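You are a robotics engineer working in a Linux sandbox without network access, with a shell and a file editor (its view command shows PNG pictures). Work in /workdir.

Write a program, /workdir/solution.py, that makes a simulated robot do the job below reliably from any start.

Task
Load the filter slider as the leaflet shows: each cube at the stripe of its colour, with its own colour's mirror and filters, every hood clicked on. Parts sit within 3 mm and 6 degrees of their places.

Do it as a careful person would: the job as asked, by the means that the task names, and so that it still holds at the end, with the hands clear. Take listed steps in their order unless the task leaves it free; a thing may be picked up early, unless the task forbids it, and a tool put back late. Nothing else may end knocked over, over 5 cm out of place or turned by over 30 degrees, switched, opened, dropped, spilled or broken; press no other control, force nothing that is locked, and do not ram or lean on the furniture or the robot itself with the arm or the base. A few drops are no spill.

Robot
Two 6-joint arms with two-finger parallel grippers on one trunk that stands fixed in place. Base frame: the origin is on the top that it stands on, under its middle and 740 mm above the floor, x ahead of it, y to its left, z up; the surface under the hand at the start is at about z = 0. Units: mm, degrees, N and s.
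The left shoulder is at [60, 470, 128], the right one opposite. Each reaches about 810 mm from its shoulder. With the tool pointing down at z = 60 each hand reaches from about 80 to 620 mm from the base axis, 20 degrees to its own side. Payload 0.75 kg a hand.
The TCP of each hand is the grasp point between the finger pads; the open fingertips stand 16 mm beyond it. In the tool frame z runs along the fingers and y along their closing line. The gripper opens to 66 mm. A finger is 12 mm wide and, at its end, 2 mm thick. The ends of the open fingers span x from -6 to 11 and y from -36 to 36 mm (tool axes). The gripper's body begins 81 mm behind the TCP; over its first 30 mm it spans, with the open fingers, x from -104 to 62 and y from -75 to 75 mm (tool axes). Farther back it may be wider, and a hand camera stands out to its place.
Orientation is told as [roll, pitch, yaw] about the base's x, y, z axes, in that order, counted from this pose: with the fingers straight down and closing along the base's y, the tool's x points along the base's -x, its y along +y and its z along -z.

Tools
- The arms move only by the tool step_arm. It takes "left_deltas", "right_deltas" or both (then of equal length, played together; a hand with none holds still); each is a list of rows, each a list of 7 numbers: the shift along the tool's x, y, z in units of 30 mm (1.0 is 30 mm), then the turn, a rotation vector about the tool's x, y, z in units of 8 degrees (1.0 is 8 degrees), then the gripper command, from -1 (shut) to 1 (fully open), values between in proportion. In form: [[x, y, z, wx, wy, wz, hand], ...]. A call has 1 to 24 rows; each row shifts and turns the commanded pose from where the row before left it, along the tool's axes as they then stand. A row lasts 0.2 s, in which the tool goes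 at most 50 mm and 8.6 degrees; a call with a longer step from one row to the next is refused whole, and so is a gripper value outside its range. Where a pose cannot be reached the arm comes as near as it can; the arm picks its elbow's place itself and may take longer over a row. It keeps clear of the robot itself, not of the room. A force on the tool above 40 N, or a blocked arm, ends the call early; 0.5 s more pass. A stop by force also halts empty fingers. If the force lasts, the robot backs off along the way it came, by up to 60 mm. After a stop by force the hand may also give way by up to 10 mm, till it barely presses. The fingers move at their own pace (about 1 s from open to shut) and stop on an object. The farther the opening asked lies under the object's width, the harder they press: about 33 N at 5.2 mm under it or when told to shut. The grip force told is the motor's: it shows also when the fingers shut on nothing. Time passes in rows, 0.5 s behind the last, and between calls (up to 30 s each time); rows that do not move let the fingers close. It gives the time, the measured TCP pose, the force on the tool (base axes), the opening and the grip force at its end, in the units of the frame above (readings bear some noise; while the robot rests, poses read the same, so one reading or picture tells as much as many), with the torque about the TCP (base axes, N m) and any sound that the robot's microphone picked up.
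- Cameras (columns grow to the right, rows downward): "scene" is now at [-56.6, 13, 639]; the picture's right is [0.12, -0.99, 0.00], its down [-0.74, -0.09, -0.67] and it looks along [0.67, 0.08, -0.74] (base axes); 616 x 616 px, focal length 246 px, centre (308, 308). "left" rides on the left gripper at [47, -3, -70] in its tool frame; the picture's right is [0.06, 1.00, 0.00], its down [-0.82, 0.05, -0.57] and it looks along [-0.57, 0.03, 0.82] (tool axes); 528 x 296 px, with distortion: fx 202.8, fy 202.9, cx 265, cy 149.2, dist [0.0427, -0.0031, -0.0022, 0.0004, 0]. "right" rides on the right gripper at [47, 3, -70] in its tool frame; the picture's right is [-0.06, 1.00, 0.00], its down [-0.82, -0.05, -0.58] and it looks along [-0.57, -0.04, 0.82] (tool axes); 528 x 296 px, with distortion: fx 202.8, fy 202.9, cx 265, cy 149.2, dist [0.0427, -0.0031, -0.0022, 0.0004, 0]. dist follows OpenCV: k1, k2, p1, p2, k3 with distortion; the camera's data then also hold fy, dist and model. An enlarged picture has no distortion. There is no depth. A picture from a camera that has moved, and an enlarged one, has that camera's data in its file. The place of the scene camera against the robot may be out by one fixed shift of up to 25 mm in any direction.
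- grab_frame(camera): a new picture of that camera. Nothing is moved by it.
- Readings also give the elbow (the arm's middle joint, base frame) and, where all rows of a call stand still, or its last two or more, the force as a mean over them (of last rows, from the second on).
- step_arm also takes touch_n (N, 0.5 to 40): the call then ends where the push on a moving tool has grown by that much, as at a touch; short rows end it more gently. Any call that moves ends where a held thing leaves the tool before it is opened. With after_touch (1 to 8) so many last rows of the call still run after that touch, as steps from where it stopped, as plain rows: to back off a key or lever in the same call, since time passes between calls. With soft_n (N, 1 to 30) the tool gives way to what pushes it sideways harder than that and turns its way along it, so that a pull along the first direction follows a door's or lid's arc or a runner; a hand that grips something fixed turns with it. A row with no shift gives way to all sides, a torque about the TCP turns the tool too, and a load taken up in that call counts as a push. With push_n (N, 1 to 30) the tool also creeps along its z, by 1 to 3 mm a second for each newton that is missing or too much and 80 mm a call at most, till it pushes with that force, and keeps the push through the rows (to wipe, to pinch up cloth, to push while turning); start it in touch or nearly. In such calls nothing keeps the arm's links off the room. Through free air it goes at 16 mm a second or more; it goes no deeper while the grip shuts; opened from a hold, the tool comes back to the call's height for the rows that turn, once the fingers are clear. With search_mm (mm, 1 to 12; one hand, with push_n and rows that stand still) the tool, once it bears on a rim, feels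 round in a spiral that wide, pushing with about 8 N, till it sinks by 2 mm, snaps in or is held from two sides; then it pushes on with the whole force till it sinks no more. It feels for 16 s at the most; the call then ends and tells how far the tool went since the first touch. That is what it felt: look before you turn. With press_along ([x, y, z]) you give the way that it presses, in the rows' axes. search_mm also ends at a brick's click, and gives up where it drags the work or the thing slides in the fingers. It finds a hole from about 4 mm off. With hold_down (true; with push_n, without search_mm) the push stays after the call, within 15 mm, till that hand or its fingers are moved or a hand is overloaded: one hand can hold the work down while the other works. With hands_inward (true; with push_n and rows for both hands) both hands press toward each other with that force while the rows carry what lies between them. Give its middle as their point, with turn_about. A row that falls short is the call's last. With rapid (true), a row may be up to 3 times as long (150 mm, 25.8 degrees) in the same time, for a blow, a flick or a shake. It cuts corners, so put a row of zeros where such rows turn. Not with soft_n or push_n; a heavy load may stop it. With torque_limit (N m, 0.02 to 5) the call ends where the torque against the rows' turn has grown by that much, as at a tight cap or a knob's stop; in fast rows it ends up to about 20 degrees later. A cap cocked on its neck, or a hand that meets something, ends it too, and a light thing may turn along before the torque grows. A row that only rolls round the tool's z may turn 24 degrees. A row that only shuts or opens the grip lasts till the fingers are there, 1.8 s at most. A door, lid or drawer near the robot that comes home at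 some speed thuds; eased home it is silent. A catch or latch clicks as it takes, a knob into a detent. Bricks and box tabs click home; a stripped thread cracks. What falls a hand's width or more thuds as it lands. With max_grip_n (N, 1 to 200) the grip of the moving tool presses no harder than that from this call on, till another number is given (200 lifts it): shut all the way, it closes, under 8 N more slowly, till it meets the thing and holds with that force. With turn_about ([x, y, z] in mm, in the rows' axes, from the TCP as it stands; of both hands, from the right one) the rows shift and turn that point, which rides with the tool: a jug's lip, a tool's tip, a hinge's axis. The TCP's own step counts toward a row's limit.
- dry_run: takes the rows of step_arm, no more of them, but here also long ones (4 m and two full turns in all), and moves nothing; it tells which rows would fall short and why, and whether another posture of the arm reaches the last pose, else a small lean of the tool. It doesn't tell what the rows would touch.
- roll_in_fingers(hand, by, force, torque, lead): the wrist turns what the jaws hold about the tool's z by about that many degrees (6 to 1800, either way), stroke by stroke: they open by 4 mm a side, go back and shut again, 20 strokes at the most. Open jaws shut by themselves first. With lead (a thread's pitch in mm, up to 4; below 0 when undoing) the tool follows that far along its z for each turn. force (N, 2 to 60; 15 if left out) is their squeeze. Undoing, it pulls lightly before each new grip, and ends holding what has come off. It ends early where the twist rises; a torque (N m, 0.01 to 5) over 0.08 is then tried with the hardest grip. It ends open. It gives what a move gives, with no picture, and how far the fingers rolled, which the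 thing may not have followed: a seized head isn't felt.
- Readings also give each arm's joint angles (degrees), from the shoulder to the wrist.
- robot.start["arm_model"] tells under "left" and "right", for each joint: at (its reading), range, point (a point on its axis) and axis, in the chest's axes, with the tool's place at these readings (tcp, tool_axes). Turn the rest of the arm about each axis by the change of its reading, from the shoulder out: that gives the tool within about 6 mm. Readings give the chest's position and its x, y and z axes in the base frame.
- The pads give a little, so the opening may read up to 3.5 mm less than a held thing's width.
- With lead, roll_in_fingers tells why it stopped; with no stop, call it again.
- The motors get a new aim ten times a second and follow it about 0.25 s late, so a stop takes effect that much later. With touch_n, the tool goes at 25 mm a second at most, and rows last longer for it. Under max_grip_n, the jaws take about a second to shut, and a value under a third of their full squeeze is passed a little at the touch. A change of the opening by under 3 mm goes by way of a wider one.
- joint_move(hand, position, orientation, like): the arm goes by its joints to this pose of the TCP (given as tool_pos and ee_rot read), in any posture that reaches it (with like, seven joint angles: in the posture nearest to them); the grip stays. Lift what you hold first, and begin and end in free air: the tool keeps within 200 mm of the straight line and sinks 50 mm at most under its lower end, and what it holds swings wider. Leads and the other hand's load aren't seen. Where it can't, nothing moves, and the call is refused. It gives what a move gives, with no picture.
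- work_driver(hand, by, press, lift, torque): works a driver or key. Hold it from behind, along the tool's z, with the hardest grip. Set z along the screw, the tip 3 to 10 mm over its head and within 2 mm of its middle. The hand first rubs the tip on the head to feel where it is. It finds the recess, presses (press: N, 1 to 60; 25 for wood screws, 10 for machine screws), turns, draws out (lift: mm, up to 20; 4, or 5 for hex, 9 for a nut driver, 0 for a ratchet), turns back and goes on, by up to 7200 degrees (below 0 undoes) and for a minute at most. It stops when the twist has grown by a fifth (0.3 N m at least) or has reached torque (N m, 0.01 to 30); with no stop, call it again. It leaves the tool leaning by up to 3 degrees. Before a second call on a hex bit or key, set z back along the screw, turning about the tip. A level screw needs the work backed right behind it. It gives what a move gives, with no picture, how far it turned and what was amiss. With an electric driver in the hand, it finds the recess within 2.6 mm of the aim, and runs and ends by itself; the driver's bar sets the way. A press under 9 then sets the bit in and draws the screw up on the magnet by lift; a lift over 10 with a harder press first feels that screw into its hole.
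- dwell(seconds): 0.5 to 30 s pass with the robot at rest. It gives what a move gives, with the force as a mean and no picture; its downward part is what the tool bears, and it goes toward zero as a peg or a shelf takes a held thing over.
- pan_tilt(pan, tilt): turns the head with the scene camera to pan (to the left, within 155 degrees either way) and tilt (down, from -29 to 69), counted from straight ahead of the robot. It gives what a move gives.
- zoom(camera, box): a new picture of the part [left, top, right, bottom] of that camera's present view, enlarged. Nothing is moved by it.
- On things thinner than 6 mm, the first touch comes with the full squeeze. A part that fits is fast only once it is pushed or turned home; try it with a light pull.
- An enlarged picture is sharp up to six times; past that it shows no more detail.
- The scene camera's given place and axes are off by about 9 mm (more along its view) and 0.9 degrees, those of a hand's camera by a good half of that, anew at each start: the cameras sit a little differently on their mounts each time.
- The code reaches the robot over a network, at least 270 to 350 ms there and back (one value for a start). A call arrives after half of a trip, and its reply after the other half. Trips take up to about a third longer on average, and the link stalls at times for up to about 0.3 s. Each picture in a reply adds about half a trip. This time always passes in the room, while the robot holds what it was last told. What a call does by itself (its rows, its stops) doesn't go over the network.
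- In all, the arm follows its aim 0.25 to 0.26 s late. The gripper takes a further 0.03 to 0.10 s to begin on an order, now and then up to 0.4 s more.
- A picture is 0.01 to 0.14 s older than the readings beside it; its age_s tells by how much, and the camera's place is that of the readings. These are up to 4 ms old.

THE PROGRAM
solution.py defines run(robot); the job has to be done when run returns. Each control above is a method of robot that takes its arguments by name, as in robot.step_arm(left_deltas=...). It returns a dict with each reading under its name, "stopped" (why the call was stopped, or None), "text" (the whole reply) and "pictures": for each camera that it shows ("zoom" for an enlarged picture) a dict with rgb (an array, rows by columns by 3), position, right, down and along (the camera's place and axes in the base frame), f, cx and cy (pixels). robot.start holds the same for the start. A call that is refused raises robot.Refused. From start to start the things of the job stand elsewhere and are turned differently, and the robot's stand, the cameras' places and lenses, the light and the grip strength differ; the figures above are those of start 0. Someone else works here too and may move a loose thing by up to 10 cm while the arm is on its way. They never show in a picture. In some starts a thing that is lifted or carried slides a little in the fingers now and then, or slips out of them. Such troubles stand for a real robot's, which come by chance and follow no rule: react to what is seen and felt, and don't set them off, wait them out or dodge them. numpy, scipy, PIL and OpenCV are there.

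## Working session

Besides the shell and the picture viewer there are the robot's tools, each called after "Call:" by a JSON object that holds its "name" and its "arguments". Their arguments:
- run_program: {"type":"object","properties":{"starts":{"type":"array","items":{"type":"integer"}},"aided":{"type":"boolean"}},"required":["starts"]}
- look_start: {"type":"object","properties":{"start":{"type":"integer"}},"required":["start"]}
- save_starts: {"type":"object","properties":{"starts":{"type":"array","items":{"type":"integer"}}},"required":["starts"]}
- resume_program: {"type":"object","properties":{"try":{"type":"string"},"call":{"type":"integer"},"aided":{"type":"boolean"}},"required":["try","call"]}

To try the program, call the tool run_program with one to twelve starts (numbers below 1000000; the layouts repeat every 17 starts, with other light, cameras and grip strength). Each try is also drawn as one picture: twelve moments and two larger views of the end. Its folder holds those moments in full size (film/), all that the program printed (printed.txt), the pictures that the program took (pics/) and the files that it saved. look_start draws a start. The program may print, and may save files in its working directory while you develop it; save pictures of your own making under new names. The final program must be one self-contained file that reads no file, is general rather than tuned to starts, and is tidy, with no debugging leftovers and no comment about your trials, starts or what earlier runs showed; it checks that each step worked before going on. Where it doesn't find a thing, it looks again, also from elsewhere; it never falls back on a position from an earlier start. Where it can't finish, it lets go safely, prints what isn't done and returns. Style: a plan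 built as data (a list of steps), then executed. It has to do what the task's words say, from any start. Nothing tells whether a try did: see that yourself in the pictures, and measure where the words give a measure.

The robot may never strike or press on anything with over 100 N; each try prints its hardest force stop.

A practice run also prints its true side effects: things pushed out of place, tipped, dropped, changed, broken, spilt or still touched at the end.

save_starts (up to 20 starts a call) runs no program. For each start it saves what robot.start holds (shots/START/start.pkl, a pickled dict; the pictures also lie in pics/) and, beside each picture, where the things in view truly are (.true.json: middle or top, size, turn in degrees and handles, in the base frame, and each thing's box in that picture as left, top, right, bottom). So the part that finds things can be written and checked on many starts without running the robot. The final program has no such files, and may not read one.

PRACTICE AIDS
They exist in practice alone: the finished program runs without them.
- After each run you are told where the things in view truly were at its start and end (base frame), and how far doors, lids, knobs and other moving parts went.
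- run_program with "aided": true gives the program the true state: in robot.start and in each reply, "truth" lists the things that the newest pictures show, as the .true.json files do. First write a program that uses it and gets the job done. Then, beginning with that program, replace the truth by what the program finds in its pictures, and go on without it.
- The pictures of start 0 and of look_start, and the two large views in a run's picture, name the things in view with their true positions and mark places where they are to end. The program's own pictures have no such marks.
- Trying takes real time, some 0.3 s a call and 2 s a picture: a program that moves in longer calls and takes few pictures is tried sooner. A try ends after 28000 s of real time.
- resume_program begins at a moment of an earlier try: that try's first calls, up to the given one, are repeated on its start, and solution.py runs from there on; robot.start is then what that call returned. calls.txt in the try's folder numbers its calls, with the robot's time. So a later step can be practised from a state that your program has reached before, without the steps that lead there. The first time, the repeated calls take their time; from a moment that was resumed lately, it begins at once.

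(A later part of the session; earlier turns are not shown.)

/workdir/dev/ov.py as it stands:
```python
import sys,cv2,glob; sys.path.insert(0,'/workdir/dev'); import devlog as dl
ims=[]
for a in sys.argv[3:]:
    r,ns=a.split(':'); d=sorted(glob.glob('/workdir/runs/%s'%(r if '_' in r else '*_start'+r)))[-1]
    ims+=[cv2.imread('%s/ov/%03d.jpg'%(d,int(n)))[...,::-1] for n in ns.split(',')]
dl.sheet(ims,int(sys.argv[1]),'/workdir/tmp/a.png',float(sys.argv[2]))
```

```bash
cd /workdir; for s in 200 201 202 203 205 206; do echo "== $s"; grep -n -B3 -A1 '^[a-z]' runs/015_start$s/dev.txt | cut -c1-150 | head -24; done; grep -h "SEAT" runs/015_start*/dev.txt | cut -c1-120 | head -100
```

```text
== 200
263-  > take left hood lean 0 w 56 t=838
264-      117 see hood 212/214 t 848 gap 66.3 F [-15.3, 17.0, -3.8]
265-      118 see hood 3/214 t 850 gap 66.3 F [9.4, -12.0, 2.7]
266:red hood: the hood does not show where it was expected
267-  > regroup t=850
== 201
327-       lower miss [ 0.06 -0.03 -0.87  0.01 -0.1  -0.05] t 985 gap 55.2 F [-1.7, -6.1, -0.1]
328-       settle True 0s [ 0.06 -0.03 -0.87  0.01 -0.1  -0.05]
329-      145 see green cube 16/46 0/0 165/184 t 985 gap 55.2 F [-1.7, -6.1, -0.1]
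330:green hood: the green cube does not show where it was expected
331-  > regroup t=985
== 202
74-  > take left red mirror lean 0 w 5 t=244
75-      33 see red mirror 463/558 128/149 t 256 gap 22.1 F [1.4, -0.1, 4.6]
76-      34 see red mirror 119/397 74/167 t 262 gap 22.1 F [-0.5, -1.0, 3.9]
77:red mirror: the red mirror does not show where it was expected
78-  > regroup t=262
--
351-      155 see green cube 628/832 60/70 178/183 t 1022 gap 55.1 F [-2.1, -5.0, 0.7]
352-       lower miss [ 0.79  0.33 -1.44  0.02 -0.04  0.13] t 1026 gap 55.1 F [-2.5, -4.2, -0.5]
353-      156 see green cube 335/649 21/66 168/183 t 1026 gap 55.1 F [-2.5, -4.2, -0.5]
354:green hood: the green cube does not show where it was expected
355-  > regroup t=1026
--
391-     held 171 held 122/123 [-0.56 -0.02  0.5  -0.1  -0.04 -0.16] gap 55.1 offsets [ 0.63  0.27  0.22 -1.91 -0.57 -1.02]
392-  > insert right hood blue cube  t=1154
393-      172 see blue cube 73/81 0/0 123/123 t 1162 gap 55.1 F [-5.3, -9.0, -1.8]
394:blue hood: the blue cube does not show where it was expected
395-  > regroup t=1162
396-     map [('slider', [305.0, 9.0, 0.0]), ('rack', [242.0, 234.0, 0.0]), ('leaflet', [526.0, 31.0, 0.0])]
397-  > insert right hood blue cube  t=1177
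398-      173 see blue cube 80/80 0/0 123/123 t 1198 gap 55.1 F [-8.8, -17.5, -5.4]
399:blue hood: the blue cube does not show where it was expected
400-  > regroup t=1198
401-     map [('slider', [305.0, 9.0, 0.0]), ('rack', [242.0, 234.0, 0.0]), ('leaflet', [526.0, 31.0, 0.0])]
402-  > insert right hood blue cube  t=1214
== 203
== 205
2-  > take left red cube lean 0 w 56 t=17
3-      1 see red cube 420/442 t 65 gap 66.1 F [1.7, -15.6, 1.4]
4-      2 see red cube 188/410 t 70 gap 66.1 F [-1.5, 5.2, 1.3]
5:red cube: the red cube does not show where it was expected
6-  > regroup t=69
--
314-      138 see blue cube 70/72 215/321 112/128 t 993 gap 4.6 F [-0.1, -2.9, -4.7]
315-       lower miss [-2.03  2.11  8.76  0.6   0.39 -0.41] t 997 gap 4.6 F [-1.7, 0.5, 11.7]
316-      139 see blue cube 72/75 241/330 100/128 t 997 gap 4.6 F [-1.7, 0.5, 11.7]
317:blue wide filter: the blue wide filter does not go into its place
318-  > regroup t=996
--
326-      142 see rack 22/22 118/128 t 1028 gap 4.6 F [1.3, -2.6, -0.7]
327-       lower miss [-0.15 -0.94  4.58 -0.29  0.18  0.31] t 1031 gap 4.6 F [0.2, 1.4, 19.9]
328-      143 see rack 13/13 96/104 t 1031 gap 4.6 F [0.2, 1.4, 19.9]
329:blue wide filter: the rack does not show where it was expected
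330-  > regroup t=1031
--
395-      170 see green cube 196/276 60/65 158/183 t 1253 gap 54.9 F [0.3, -1.1, 3.6]
396-       lower miss [ 1.4   0.49 -0.95  0.04 -0.02  0.18] t 1257 gap 54.9 F [0.7, -1.3, 3.1]
397-      171 see green cube 109/247 23/25 164/183 t 1257 gap 54.9 F [0.7, -1.3, 3.1]
398:green hood: the green cube does not show where it was expected
399-  > regroup t=1257
== 206
67-  > take left red mirror lean 0 w 5 t=245
68-      30 see red mirror 423/510 122/166 t 261 gap 21.9 F [-0.1, -0.3, 5.7]
69-      31 see red mirror 146/385 99/167 t 266 gap 21.9 F [0.5, -0.5, 3.6]
70:red mirror: the red mirror does not show where it was expected
71-  > regroup t=266
     SEAT [ 0.02  0.04 -0.29 -0.05 -0.04  0.19] False 347/401 vs 348/401
     SEAT [ 0.03 -0.04 -0.15  0.08  0.11  0.32] False 371/387 vs 369/387
     SEAT [0.18 0.36 0.27 0.18 0.3  0.18] False 366/388 vs 365/387
     SEAT [ 0.07  0.1  -0.05 -0.18 -0.1  -0.19] False 55/73 vs 63/70
     SEAT [ 0.23 -0.09 -0.02 -0.11  0.48  0.26] False 80/122 vs 52/70
     SEAT [ 0.17  0.1  -0.09  0.07  0.14 -0.24] False 56/73 vs 56/70
     SEAT [-0.26  0.14 -0.03 -0.16 -0.42  0.51] False 65/103 vs 52/72
     SEAT [-0.16  0.01 -0.1   0.05 -0.4   0.29] False 52/75 vs 51/72
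     SEAT [-0.1   0.09 -0.1  -0.32 -0.41  0.58] False 67/103 vs 49/72
     SEAT [-0.14  0.01 -0.13  0.24 -0.21  0.93] False 62/91 vs 54/72
     SEAT [-0.11  0.04 -0.11 -0.02 -0.09  0.92] False 64/85 vs 56/72
     SEAT [-0.06 -0.07 -0.09  0.37 -0.1   0.53] False 83/116 vs 54/72
     SEAT [ 0.33  0.14  0.76 -0.09 -0.22  0.06] True 206/265 vs 180/197
     SEAT [-0.1  -0.05  0.05  0.09 -0.23  0.46] True 192/196 vs 192/196
     SEAT [-0.28 -0.2  -0.23  0.14 -0.31  0.13] True 186/195 vs 185/195
     SEAT [ 0.29  0.02  0.09  0.12 -0.06  0.24] False 357/387 vs 357/387
     SEAT [-0.04 -0.25 -0.24 -0.32 -0.17  0.1 ] False 354/401 vs 356/401
     SEAT [-0.17 -0.32 -0.88 -0.36 -0.69 -0.25] False 364/400 vs 363/400
     SEAT [-0.03 -0.05 -0.11 -0.13 -0.02  0.03] False 53/143 vs 59/70
     SEAT [ 0.01 -0.   -0.05  0.2   0.14  0.37] False 94/122 vs 53/70
     SEAT [-0.07  0.03 -0.1   0.15 -0.03  0.83] False 81/121 vs 58/70
     SEAT [ 0.01  0.03 -0.04  0.12 -0.12 -0.35] False 70/103 vs 46/72
     SEAT [-0.02 -0.05 -0.02  0.36 -0.17 -0.32] False 70/103 vs 45/72
     SEAT [-0.   -0.07 -0.05  0.26 -0.2   0.12] False 61/104 vs 47/72
     SEAT [-0.16 -0.05 -0.1   0.18 -0.52 -0.1 ] False 67/93 vs 52/71
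     SEAT [ 0.11 -0.58  2.16  0.16 -0.18  0.54] False 94/116 vs 51/72
     SEAT [ 0.11  0.07 -0.01 -0.26  0.24 -0.02] False 84/116 vs 50/72
     SEAT [ 0.06  0.    3.36 -1.36 -0.71  0.26] False 83/119 vs 44/72
     SEAT [-0.11  0.03 -0.07  0.06 -0.2   0.12] False 87/116 vs 55/72
     SEAT [ 0.19 -0.24  0.6   0.59  0.33  0.14] True 183/212 vs 177/199
     SEAT [-0.1  -0.11  0.17  0.   -0.12  0.27] True 192/196 vs 191/196
     SEAT [-0.32  0.01 -0.1  -0.16 -0.37  0.95] True 192/195 vs 192/195
     SEAT [ 0.5  -0.03 -0.43 -0.02  0.03  0.58] False 365/387 vs 366/387
     SEAT [-0.23  0.01 -0.21  0.04 -0.23  0.35] False 367/387 vs 367/387
     SEAT [ 0.29  0.04 -0.39 -0.13 -0.18  0.24] False 362/387 vs 361/387
     SEAT [-0.17 -0.04 -0.   -0.16 -0.34 -0.73] False 84/120 vs 50/70
     SEAT [-0.17 -0.   -0.01 -0.45 -0.29 -0.53] False 63/121 vs 44/70
     SEAT [-0.04  0.01 -0.07 -0.14 -0.3   0.7 ] False 54/73 vs 56/70
     SEAT [-0.14  0.05 -0.11 -0.32 -0.14  0.34] False 53/75 vs 57/72
     SEAT [-0.03 -0.06 -0.07 -0.03 -0.09 -0.11] False 53/103 vs 54/72
     SEAT [-0.1  -0.11 -0.14  0.39 -0.26  0.48] False 52/75 vs 54/72
     SEAT [ 0.13  0.18 -0.09 -0.42 -0.05 -0.7 ] False 47/75 vs 52/72
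     SEAT [ 0.12  0.17 -0.08 -0.53 -0.04 -0.54] False 45/75 vs 49/72
     SEAT [ 0.09  0.15 -0.09 -0.38 -0.17 -0.69] False 56/75 vs 57/72
     SEAT [ 0.37 -0.36  0.31  0.27  0.44  0.52] True 209/214 vs 194/196
     SEAT [-0.39 -0.23 -0.11  0.06 -0.09  0.71] True 176/192 vs 188/193
     SEAT [-0.17  0.43 -0.11  0.13 -0.11  0.13] False 362/387 vs 361/387
     SEAT [ 0.3  -0.12 -0.31  0.11 -0.04  0.34] False 362/401 vs 363/401
     SEAT [-0.16 -0.22  0.16  0.21  0.17  0.06] False 364/387 vs 363/387
     SEAT [ 0.16  0.17 -0.05 -0.49  0.02 -0.14] False 75/122 vs 56/70
     SEAT [ 0.11  0.11 -0.07 -0.12 -0.14 -0.49] False 58/73 vs 57/70
     SEAT [ 0.17  0.07 -0.12  0.02  0.12 -0.77] False 58/73 vs 59/70
     SEAT [-0.13 -0.12 -0.08  0.66 -0.14 -0.12] False 72/104 vs 50/72
     SEAT [ 0.01 -0.05 -0.04  0.51  0.11 -0.09] False 62/103 vs 47/72
     SEAT [ 0.04  0.03 -0.1  -0.15 -0.18  0.23] False 67/103 vs 48/72
     SEAT [ 0.    0.09 -0.03 -0.52 -0.32  0.28] False 59/75 vs 59/72
     SEAT [ 0.14  0.14 -0.07 -0.47  0.41 -0.52] False 52/75 vs 58/72
     SEAT [ 0.04  0.07 -0.05 -0.24  0.29  0.92] False 88/116 vs 54/72
     SEAT [ 0.   -0.22  0.65  0.77  0.23  0.3 ] True 195/221 vs 186/204
     SEAT [-0.11  0.02  0.24 -0.19  0.6   0.12] True 200/229 vs 192/199
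     SEAT [-0.19 -0.19  0.22  0.12 -0.39  0.41] True 190/196 vs 191/196
     SEAT [-0.33  0.08 -0.44 -0.08 -0.06  0.19] False 341/387 vs 341/387
     SEAT [ 0.02  0.24 -0.21 -0.03 -0.12  0.03] False 342/401 vs 343/401
     SEAT [ 0.06 -0.25 -0.28  0.26 -0.07  0.11] False 350/401 vs 350/401
     SEAT [-0.22 -0.04 -0.   -0.39 -0.45 -0.62] False 73/120 vs 50/70
     SEAT [-0.15  0.01 -0.01 -0.4  -0.43 -0.18] False 63/90 vs 51/70
     SEAT [ 0.03  0.11 -0.06 -0.55 -0.08 -0.36] False 52/73 vs 54/70
     SEAT [-0.1   0.06 -0.03 -0.35 -0.64 -0.07] False 55/75 vs 55/72
     SEAT [-0.11 -0.08 -0.07  0.39 -0.54 -0.51] False 63/75 vs 65/72
     SEAT [-0.13  0.   -0.02 -0.45 -0.41  0.03] False 53/75 vs 55/72
     SEAT [ 0.1   0.07 -0.07 -0.54  0.22  0.15] False 65/118 vs 51/72
     SEAT [ 0.03 -0.   -0.08  0.25 -0.17 -0.49] False 51/75 vs 58/72
     SEAT [-0.07  0.05 -0.04 -0.4  -0.25 -0.73] False 52/75 vs 55/72
     SEAT [0.12 0.51 0.71 0.4  0.32 0.35] True 189/265 vs 145/197
     SEAT [-0.17 -0.24  0.27  0.02  0.16  0.26] True 170/204 vs 170/199
     SEAT [ 0.01  0.19 -0.25 -0.37  0.24  0.23] True 182/198 vs 183/199
     SEAT [ 0.47 -0.05 -0.63  0.09  0.02  0.32] False 359/384 vs 361/387
     SEAT [-0.32 -0.28 -0.05 -0.32 -0.12 -0.22] False 359/401 vs 391/434
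     SEAT [ 0.05  0.28  0.22 -0.19  0.34  0.  ] False 337/392 vs 336/390
     SEAT [ 0.01  0.06 -0.05 -0.34 -0.05 -0.15] False 74/120 vs 58/70
     SEAT [-0.03  0.07 -0.06 -0.3  -0.27 -0.63] False 81/120 vs 63/70
     SEAT [-0.09  0.04 -0.04 -0.35 -0.33 -0.57] False 79/119 vs 59/70
     SEAT [-0.2  -0.02 -0.13 -0.06 -0.41  0.08] False 71/102 vs 62/72
     SEAT [-0.03  0.03 -0.06 -0.18 -0.45 -0.01] False 58/75 vs 56/72
     SEAT [-0.08 -0.2  -0.15  0.62 -0.19 -0.39] False 58/75 vs 59/72
     SEAT [ 0.06  0.17 -0.07 -0.78 -0.09 -0.59] False 70/117 vs 58/72
     SEAT [-0.03 -0.03 -0.1   0.1  -0.21 -1.43] False 73/115 vs 54/72
     SEAT [ 0.28  0.15 -0.13 -0.31  0.44 -0.32] False 49/75 vs 54/72
     SEAT [-0.04  0.11  0.06  0.13 -0.43  0.53] True 187/193 vs 187/193
     SEAT [ 0.03 -0.37  0.16  0.63  0.32  0.01] True 191/199 vs 192/199
     SEAT [-0.11 -0.09 -0.29  0.3   0.22 -0.11] True 193/195 vs 194/195
```

View /workdir/runs/015_start200/film.png

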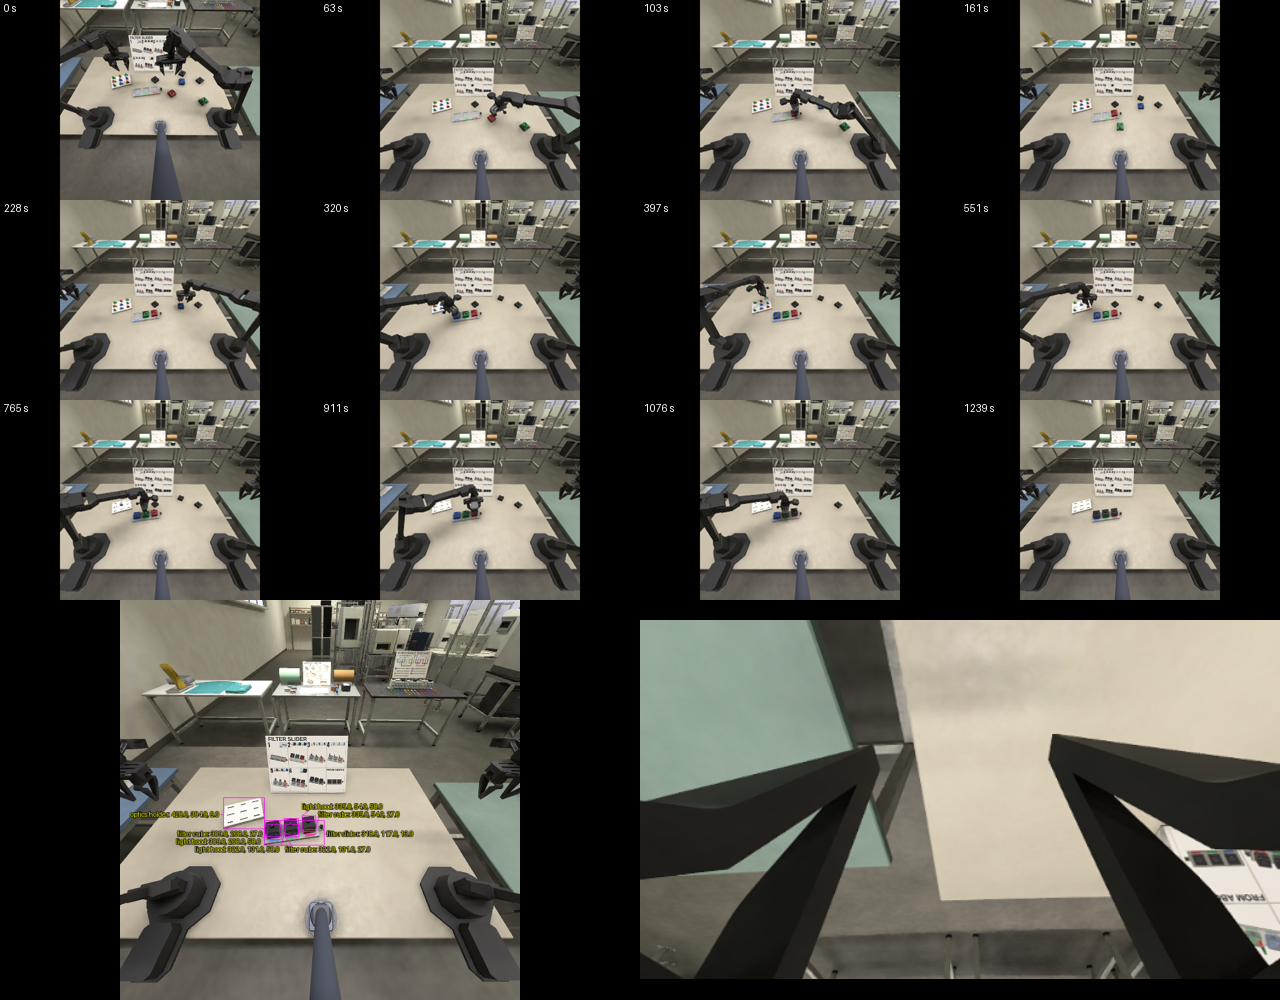

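```bash
cd /workdir && python dev/ov.py 2 0.9 202:33,34 206:30,31 205:1,2; sed -n 285,335p runs/015_start205/dev.txt | cut -c1-140
```

```text
       settle True 5s [ 0.53  0.03 -2.02  0.78 -0.22 -0.07]
      126 see blue cube 68/73 240/327 98/130 t 915 gap 4.6 F [-5.7, 6.2, -1.6]
       lower miss [ 0.39  1.24  6.1   0.47  0.43 -0.38] t 918 gap 4.6 F [-0.9, -0.7, 14.0]
      127 see blue cube 70/74 265/324 107/131 t 918 gap 4.6 F [-0.9, -0.7, 14.0]
       lower miss [ 3.33  0.88 -1.53  0.29 -0.18 -0.07] t 921 gap 4.6 F [-5.0, 4.3, -0.5]
       settle True 4s [ 0.41  0.48 -0.51 -0.03  0.65 -0.46]
      128 see blue cube 69/73 229/318 97/132 t 924 gap 4.6 F [-2.3, -1.5, -5.1]
       settle True 11s [-0.56 -0.45  0.07  0.37 -0.5   0.23]
      129 see blue cube 73/77 284/377 91/127 t 935 gap 4.6 F [-3.8, 6.9, 6.5]
       settle True 9s [-0.32  0.26 -1.46 -0.47  0.09 -0.02]
      130 see blue cube 71/76 259/362 94/127 t 944 gap 4.6 F [6.5, -9.1, -1.0]
       settle True 2s [-0.29  0.16 -1.44 -0.41  0.95 -0.05]
      131 see blue cube 70/75 260/358 104/128 t 947 gap 4.6 F [6.7, -8.7, -1.2]
       lower miss [-1.89  1.08  8.41  0.52  0.54 -0.05] t 950 gap 4.6 F [-7.1, 7.6, 7.1]
      132 see blue cube 73/77 265/359 99/129 t 950 gap 4.6 F [-7.1, 7.6, 7.1]
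       lower miss [-0.73 -1.24  0.39 -0.03  0.17  0.23] t 953 gap 4.6 F [-6.4, 7.5, -1.7]
       settle True 1s [-0.3  -0.33 -0.42  0.04 -0.06 -0.36]
      133 see blue cube 74/74 243/324 100/129 t 954 gap 4.6 F [-7.9, 9.1, -0.6]
       lower miss [-1.8   2.39  9.17  0.78  0.63  0.13] t 958 gap 4.6 F [2.9, -2.0, 16.7]
       HELD change [ 0.05 -0.23 -0.04 -0.23 -0.25 -0.28] 86/116 vs 83/130
      134 see blue cube 74/75 247/321 98/126 t 958 gap 4.6 F [2.9, -2.0, 16.7]
       lower miss [ 1.04  0.67 -0.8  -0.02 -0.03  0.06] t 960 gap 4.6 F [8.1, -10.1, -0.7]
       settle True 6s [-0.07  0.34  0.59  0.18  0.04 -0.24]
      135 see blue cube 76/79 235/319 105/130 t 967 gap 4.6 F [5.4, -8.4, -0.6]
       settle False 11s [-1.15  1.15  0.18  0.42  0.61 -0.36]
      136 see blue cube 73/76 243/330 104/129 t 977 gap 4.6 F [-1.1, -0.2, 3.7]
       settle True 10s [ 0.49  0.25 -0.38 -0.49 -0.17  0.28]
      137 see blue cube 71/73 228/321 103/129 t 987 gap 4.6 F [-2.3, 0.8, -1.4]
       settle True 6s [ 0.33 -0.12  0.2  -0.7   0.48  0.39]
      138 see blue cube 70/72 215/321 112/128 t 993 gap 4.6 F [-0.1, -2.9, -4.7]
       lower miss [-2.03  2.11  8.76  0.6   0.39 -0.41] t 997 gap 4.6 F [-1.7, 0.5, 11.7]
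      139 see blue cube 72/75 241/330 100/128 t 997 gap 4.6 F [-1.7, 0.5, 11.7]
blue wide filter: the blue wide filter does not go into its place
  > regroup t=996
     map [('slider', [254.0, 130.0, 0.0]), ('rack', [200.0, 317.0, 0.0]), ('leaflet', [434.0, 158.0, 0.0]), ('hood', [342.0, -321.0, 0.0]), 
  > insert left blue wide filter rack  t=1005
       HELD change [-4.04 -0.23 -8.43 -0.81  3.25 -2.13] 121/127 vs 75/113
      140 see rack 49/49 126/127 t 1021 gap 4.6 F [-1.1, 0.9, 2.3]
      141 see rack 32/32 120/127 t 1024 gap 4.6 F [-5.3, 4.4, 0.0]
       lower miss [-1.97 -0.4   0.43  0.13  0.26 -0.03] t 1027 gap 4.6 F [-1.2, 1.1, 2.9]
       settle True 1s [-0.43 -0.19  0.58  0.1  -0.03 -0.02]
      142 see rack 22/22 118/128 t 1028 gap 4.6 F [1.3, -2.6, -0.7]
       lower miss [-0.15 -0.94  4.58 -0.29  0.18  0.31] t 1031 gap 4.6 F [0.2, 1.4, 19.9]
      143 see rack 13/13 96/104 t 1031 gap 4.6 F [0.2, 1.4, 19.9]
blue wide filter: the rack does not show where it was expected
  > regroup t=1031
     map [('slider', [255.0, 127.0, 0.0]), ('rack', [202.0, 314.0, 0.0]), ('leaflet', [436.0, 155.0, 0.0]), ('hood', [343.0, -324.0, 0.0]), 
  > insert left blue wide filter blue cube  t=1039
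      144 see blue cube 181/233 327/432 93/125 t 1056 gap 4.6 F [-7.8, 9.5, -3.3]
      145 see blue cube 83/83 230/336 119/128 t 1060 gap 4.6 F [-0.5, 1.0, 1.7]
       lower miss [ 0.63 -1.76 -1.3  -0.25  0.01 -0.08] t 1063 gap 4.6 F [-3.7, 3.8, 1.0]
```

View /workdir/tmp/a.png

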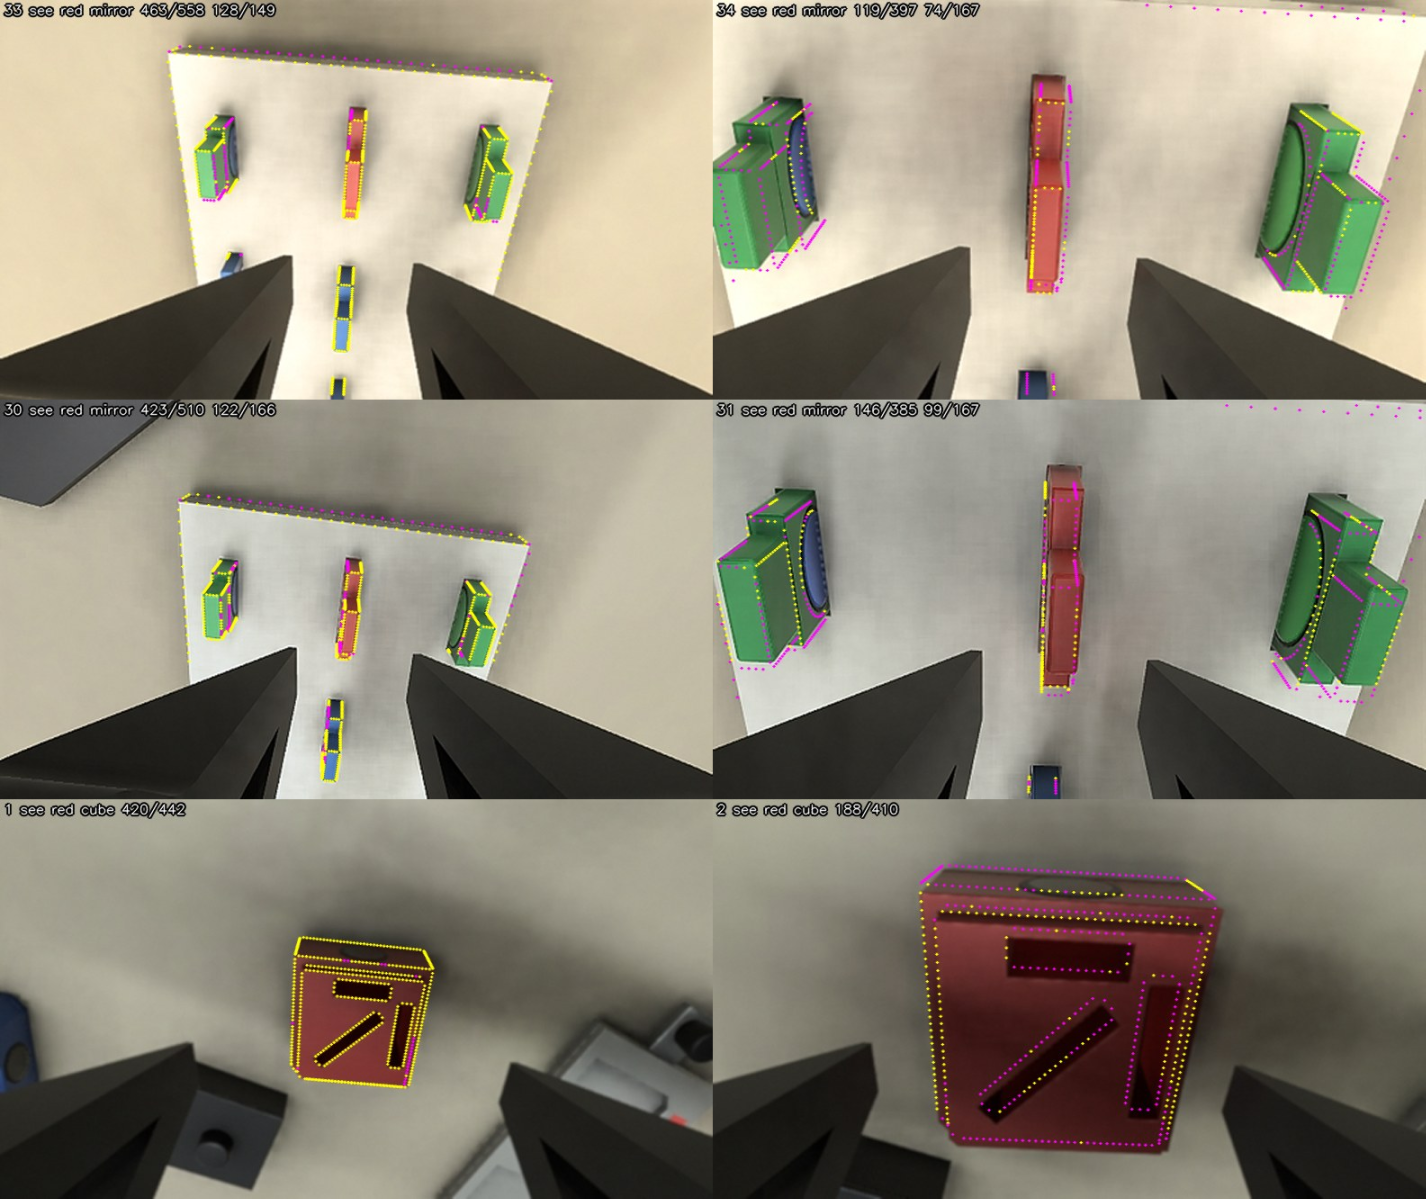

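```bash
cd /workdir && sed -n 268,286p runs/015_start205/dev.txt | cut -c1-140; python dev/ov.py 2 0.9 205:122,123,125,140 201:145 202:156,172 205:171
```

```text
       settle True 0s [-0.56  0.28  1.86  0.2  -0.01 -0.14]
      119 see blue cube 72/75 272/350 115/129 t 864 gap 4.7 F [-2.8, 4.7, 6.3]
       lower miss [-1.52  2.02 11.85  0.75  0.77 -0.37] t 868 gap 5.0 F [-4.5, 3.8, 17.9]
      120 see blue cube 70/75 272/346 87/126 t 868 gap 5.0 F [-4.5, 3.8, 17.9]
       lower miss [-2.21  1.2   2.91  0.62  0.45 -0.2 ] t 870 gap 4.6 F [6.0, -7.4, 3.4]
       settle False 10s [ 0.97  0.72  1.34 -0.17  0.39 -0.08]
      121 see blue cube 74/79 248/326 106/128 t 880 gap 4.6 F [1.4, -4.7, 15.4]
       settle False 11s [ 0.71  1.09  0.44 -0.14  0.84  0.02]
      122 see blue cube 71/75 250/332 111/129 t 891 gap 4.6 F [1.4, -5.4, 19.8]
       settle True 4s [ 0.16  0.54 -0.48 -0.17 -0.12 -0.18]
      123 see blue cube 71/75 256/329 98/132 t 894 gap 4.6 F [-7.0, 4.1, 12.8]
       lower miss [ 0.04  1.6   7.42  0.62  0.18 -0.06] t 898 gap 4.6 F [-9.1, 7.3, 22.9]
       HELD change [ 0.73 -0.45 -0.5  -0.55 -1.86 -0.4 ] None
      124 see blue cube 71/74 244/328 94/114 t 898 gap 4.6 F [-9.1, 7.3, 22.9]
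       lower miss [ 0.28  0.13 -2.72  0.03 -0.5  -0.39] t 900 gap 4.6 F [3.6, -9.8, 6.4]
       settle False 10s [-1.5  -1.35 -1.1  -0.05 -0.29 -0.18]
      125 see blue cube 76/76 271/353 97/130 t 910 gap 4.6 F [-1.5, -0.7, -2.7]
       settle True 5s [ 0.53  0.03 -2.02  0.78 -0.22 -0.07]
      126 see blue cube 68/73 240/327 98/130 t 915 gap 4.6 F [-5.7, 6.2, -1.6]
```

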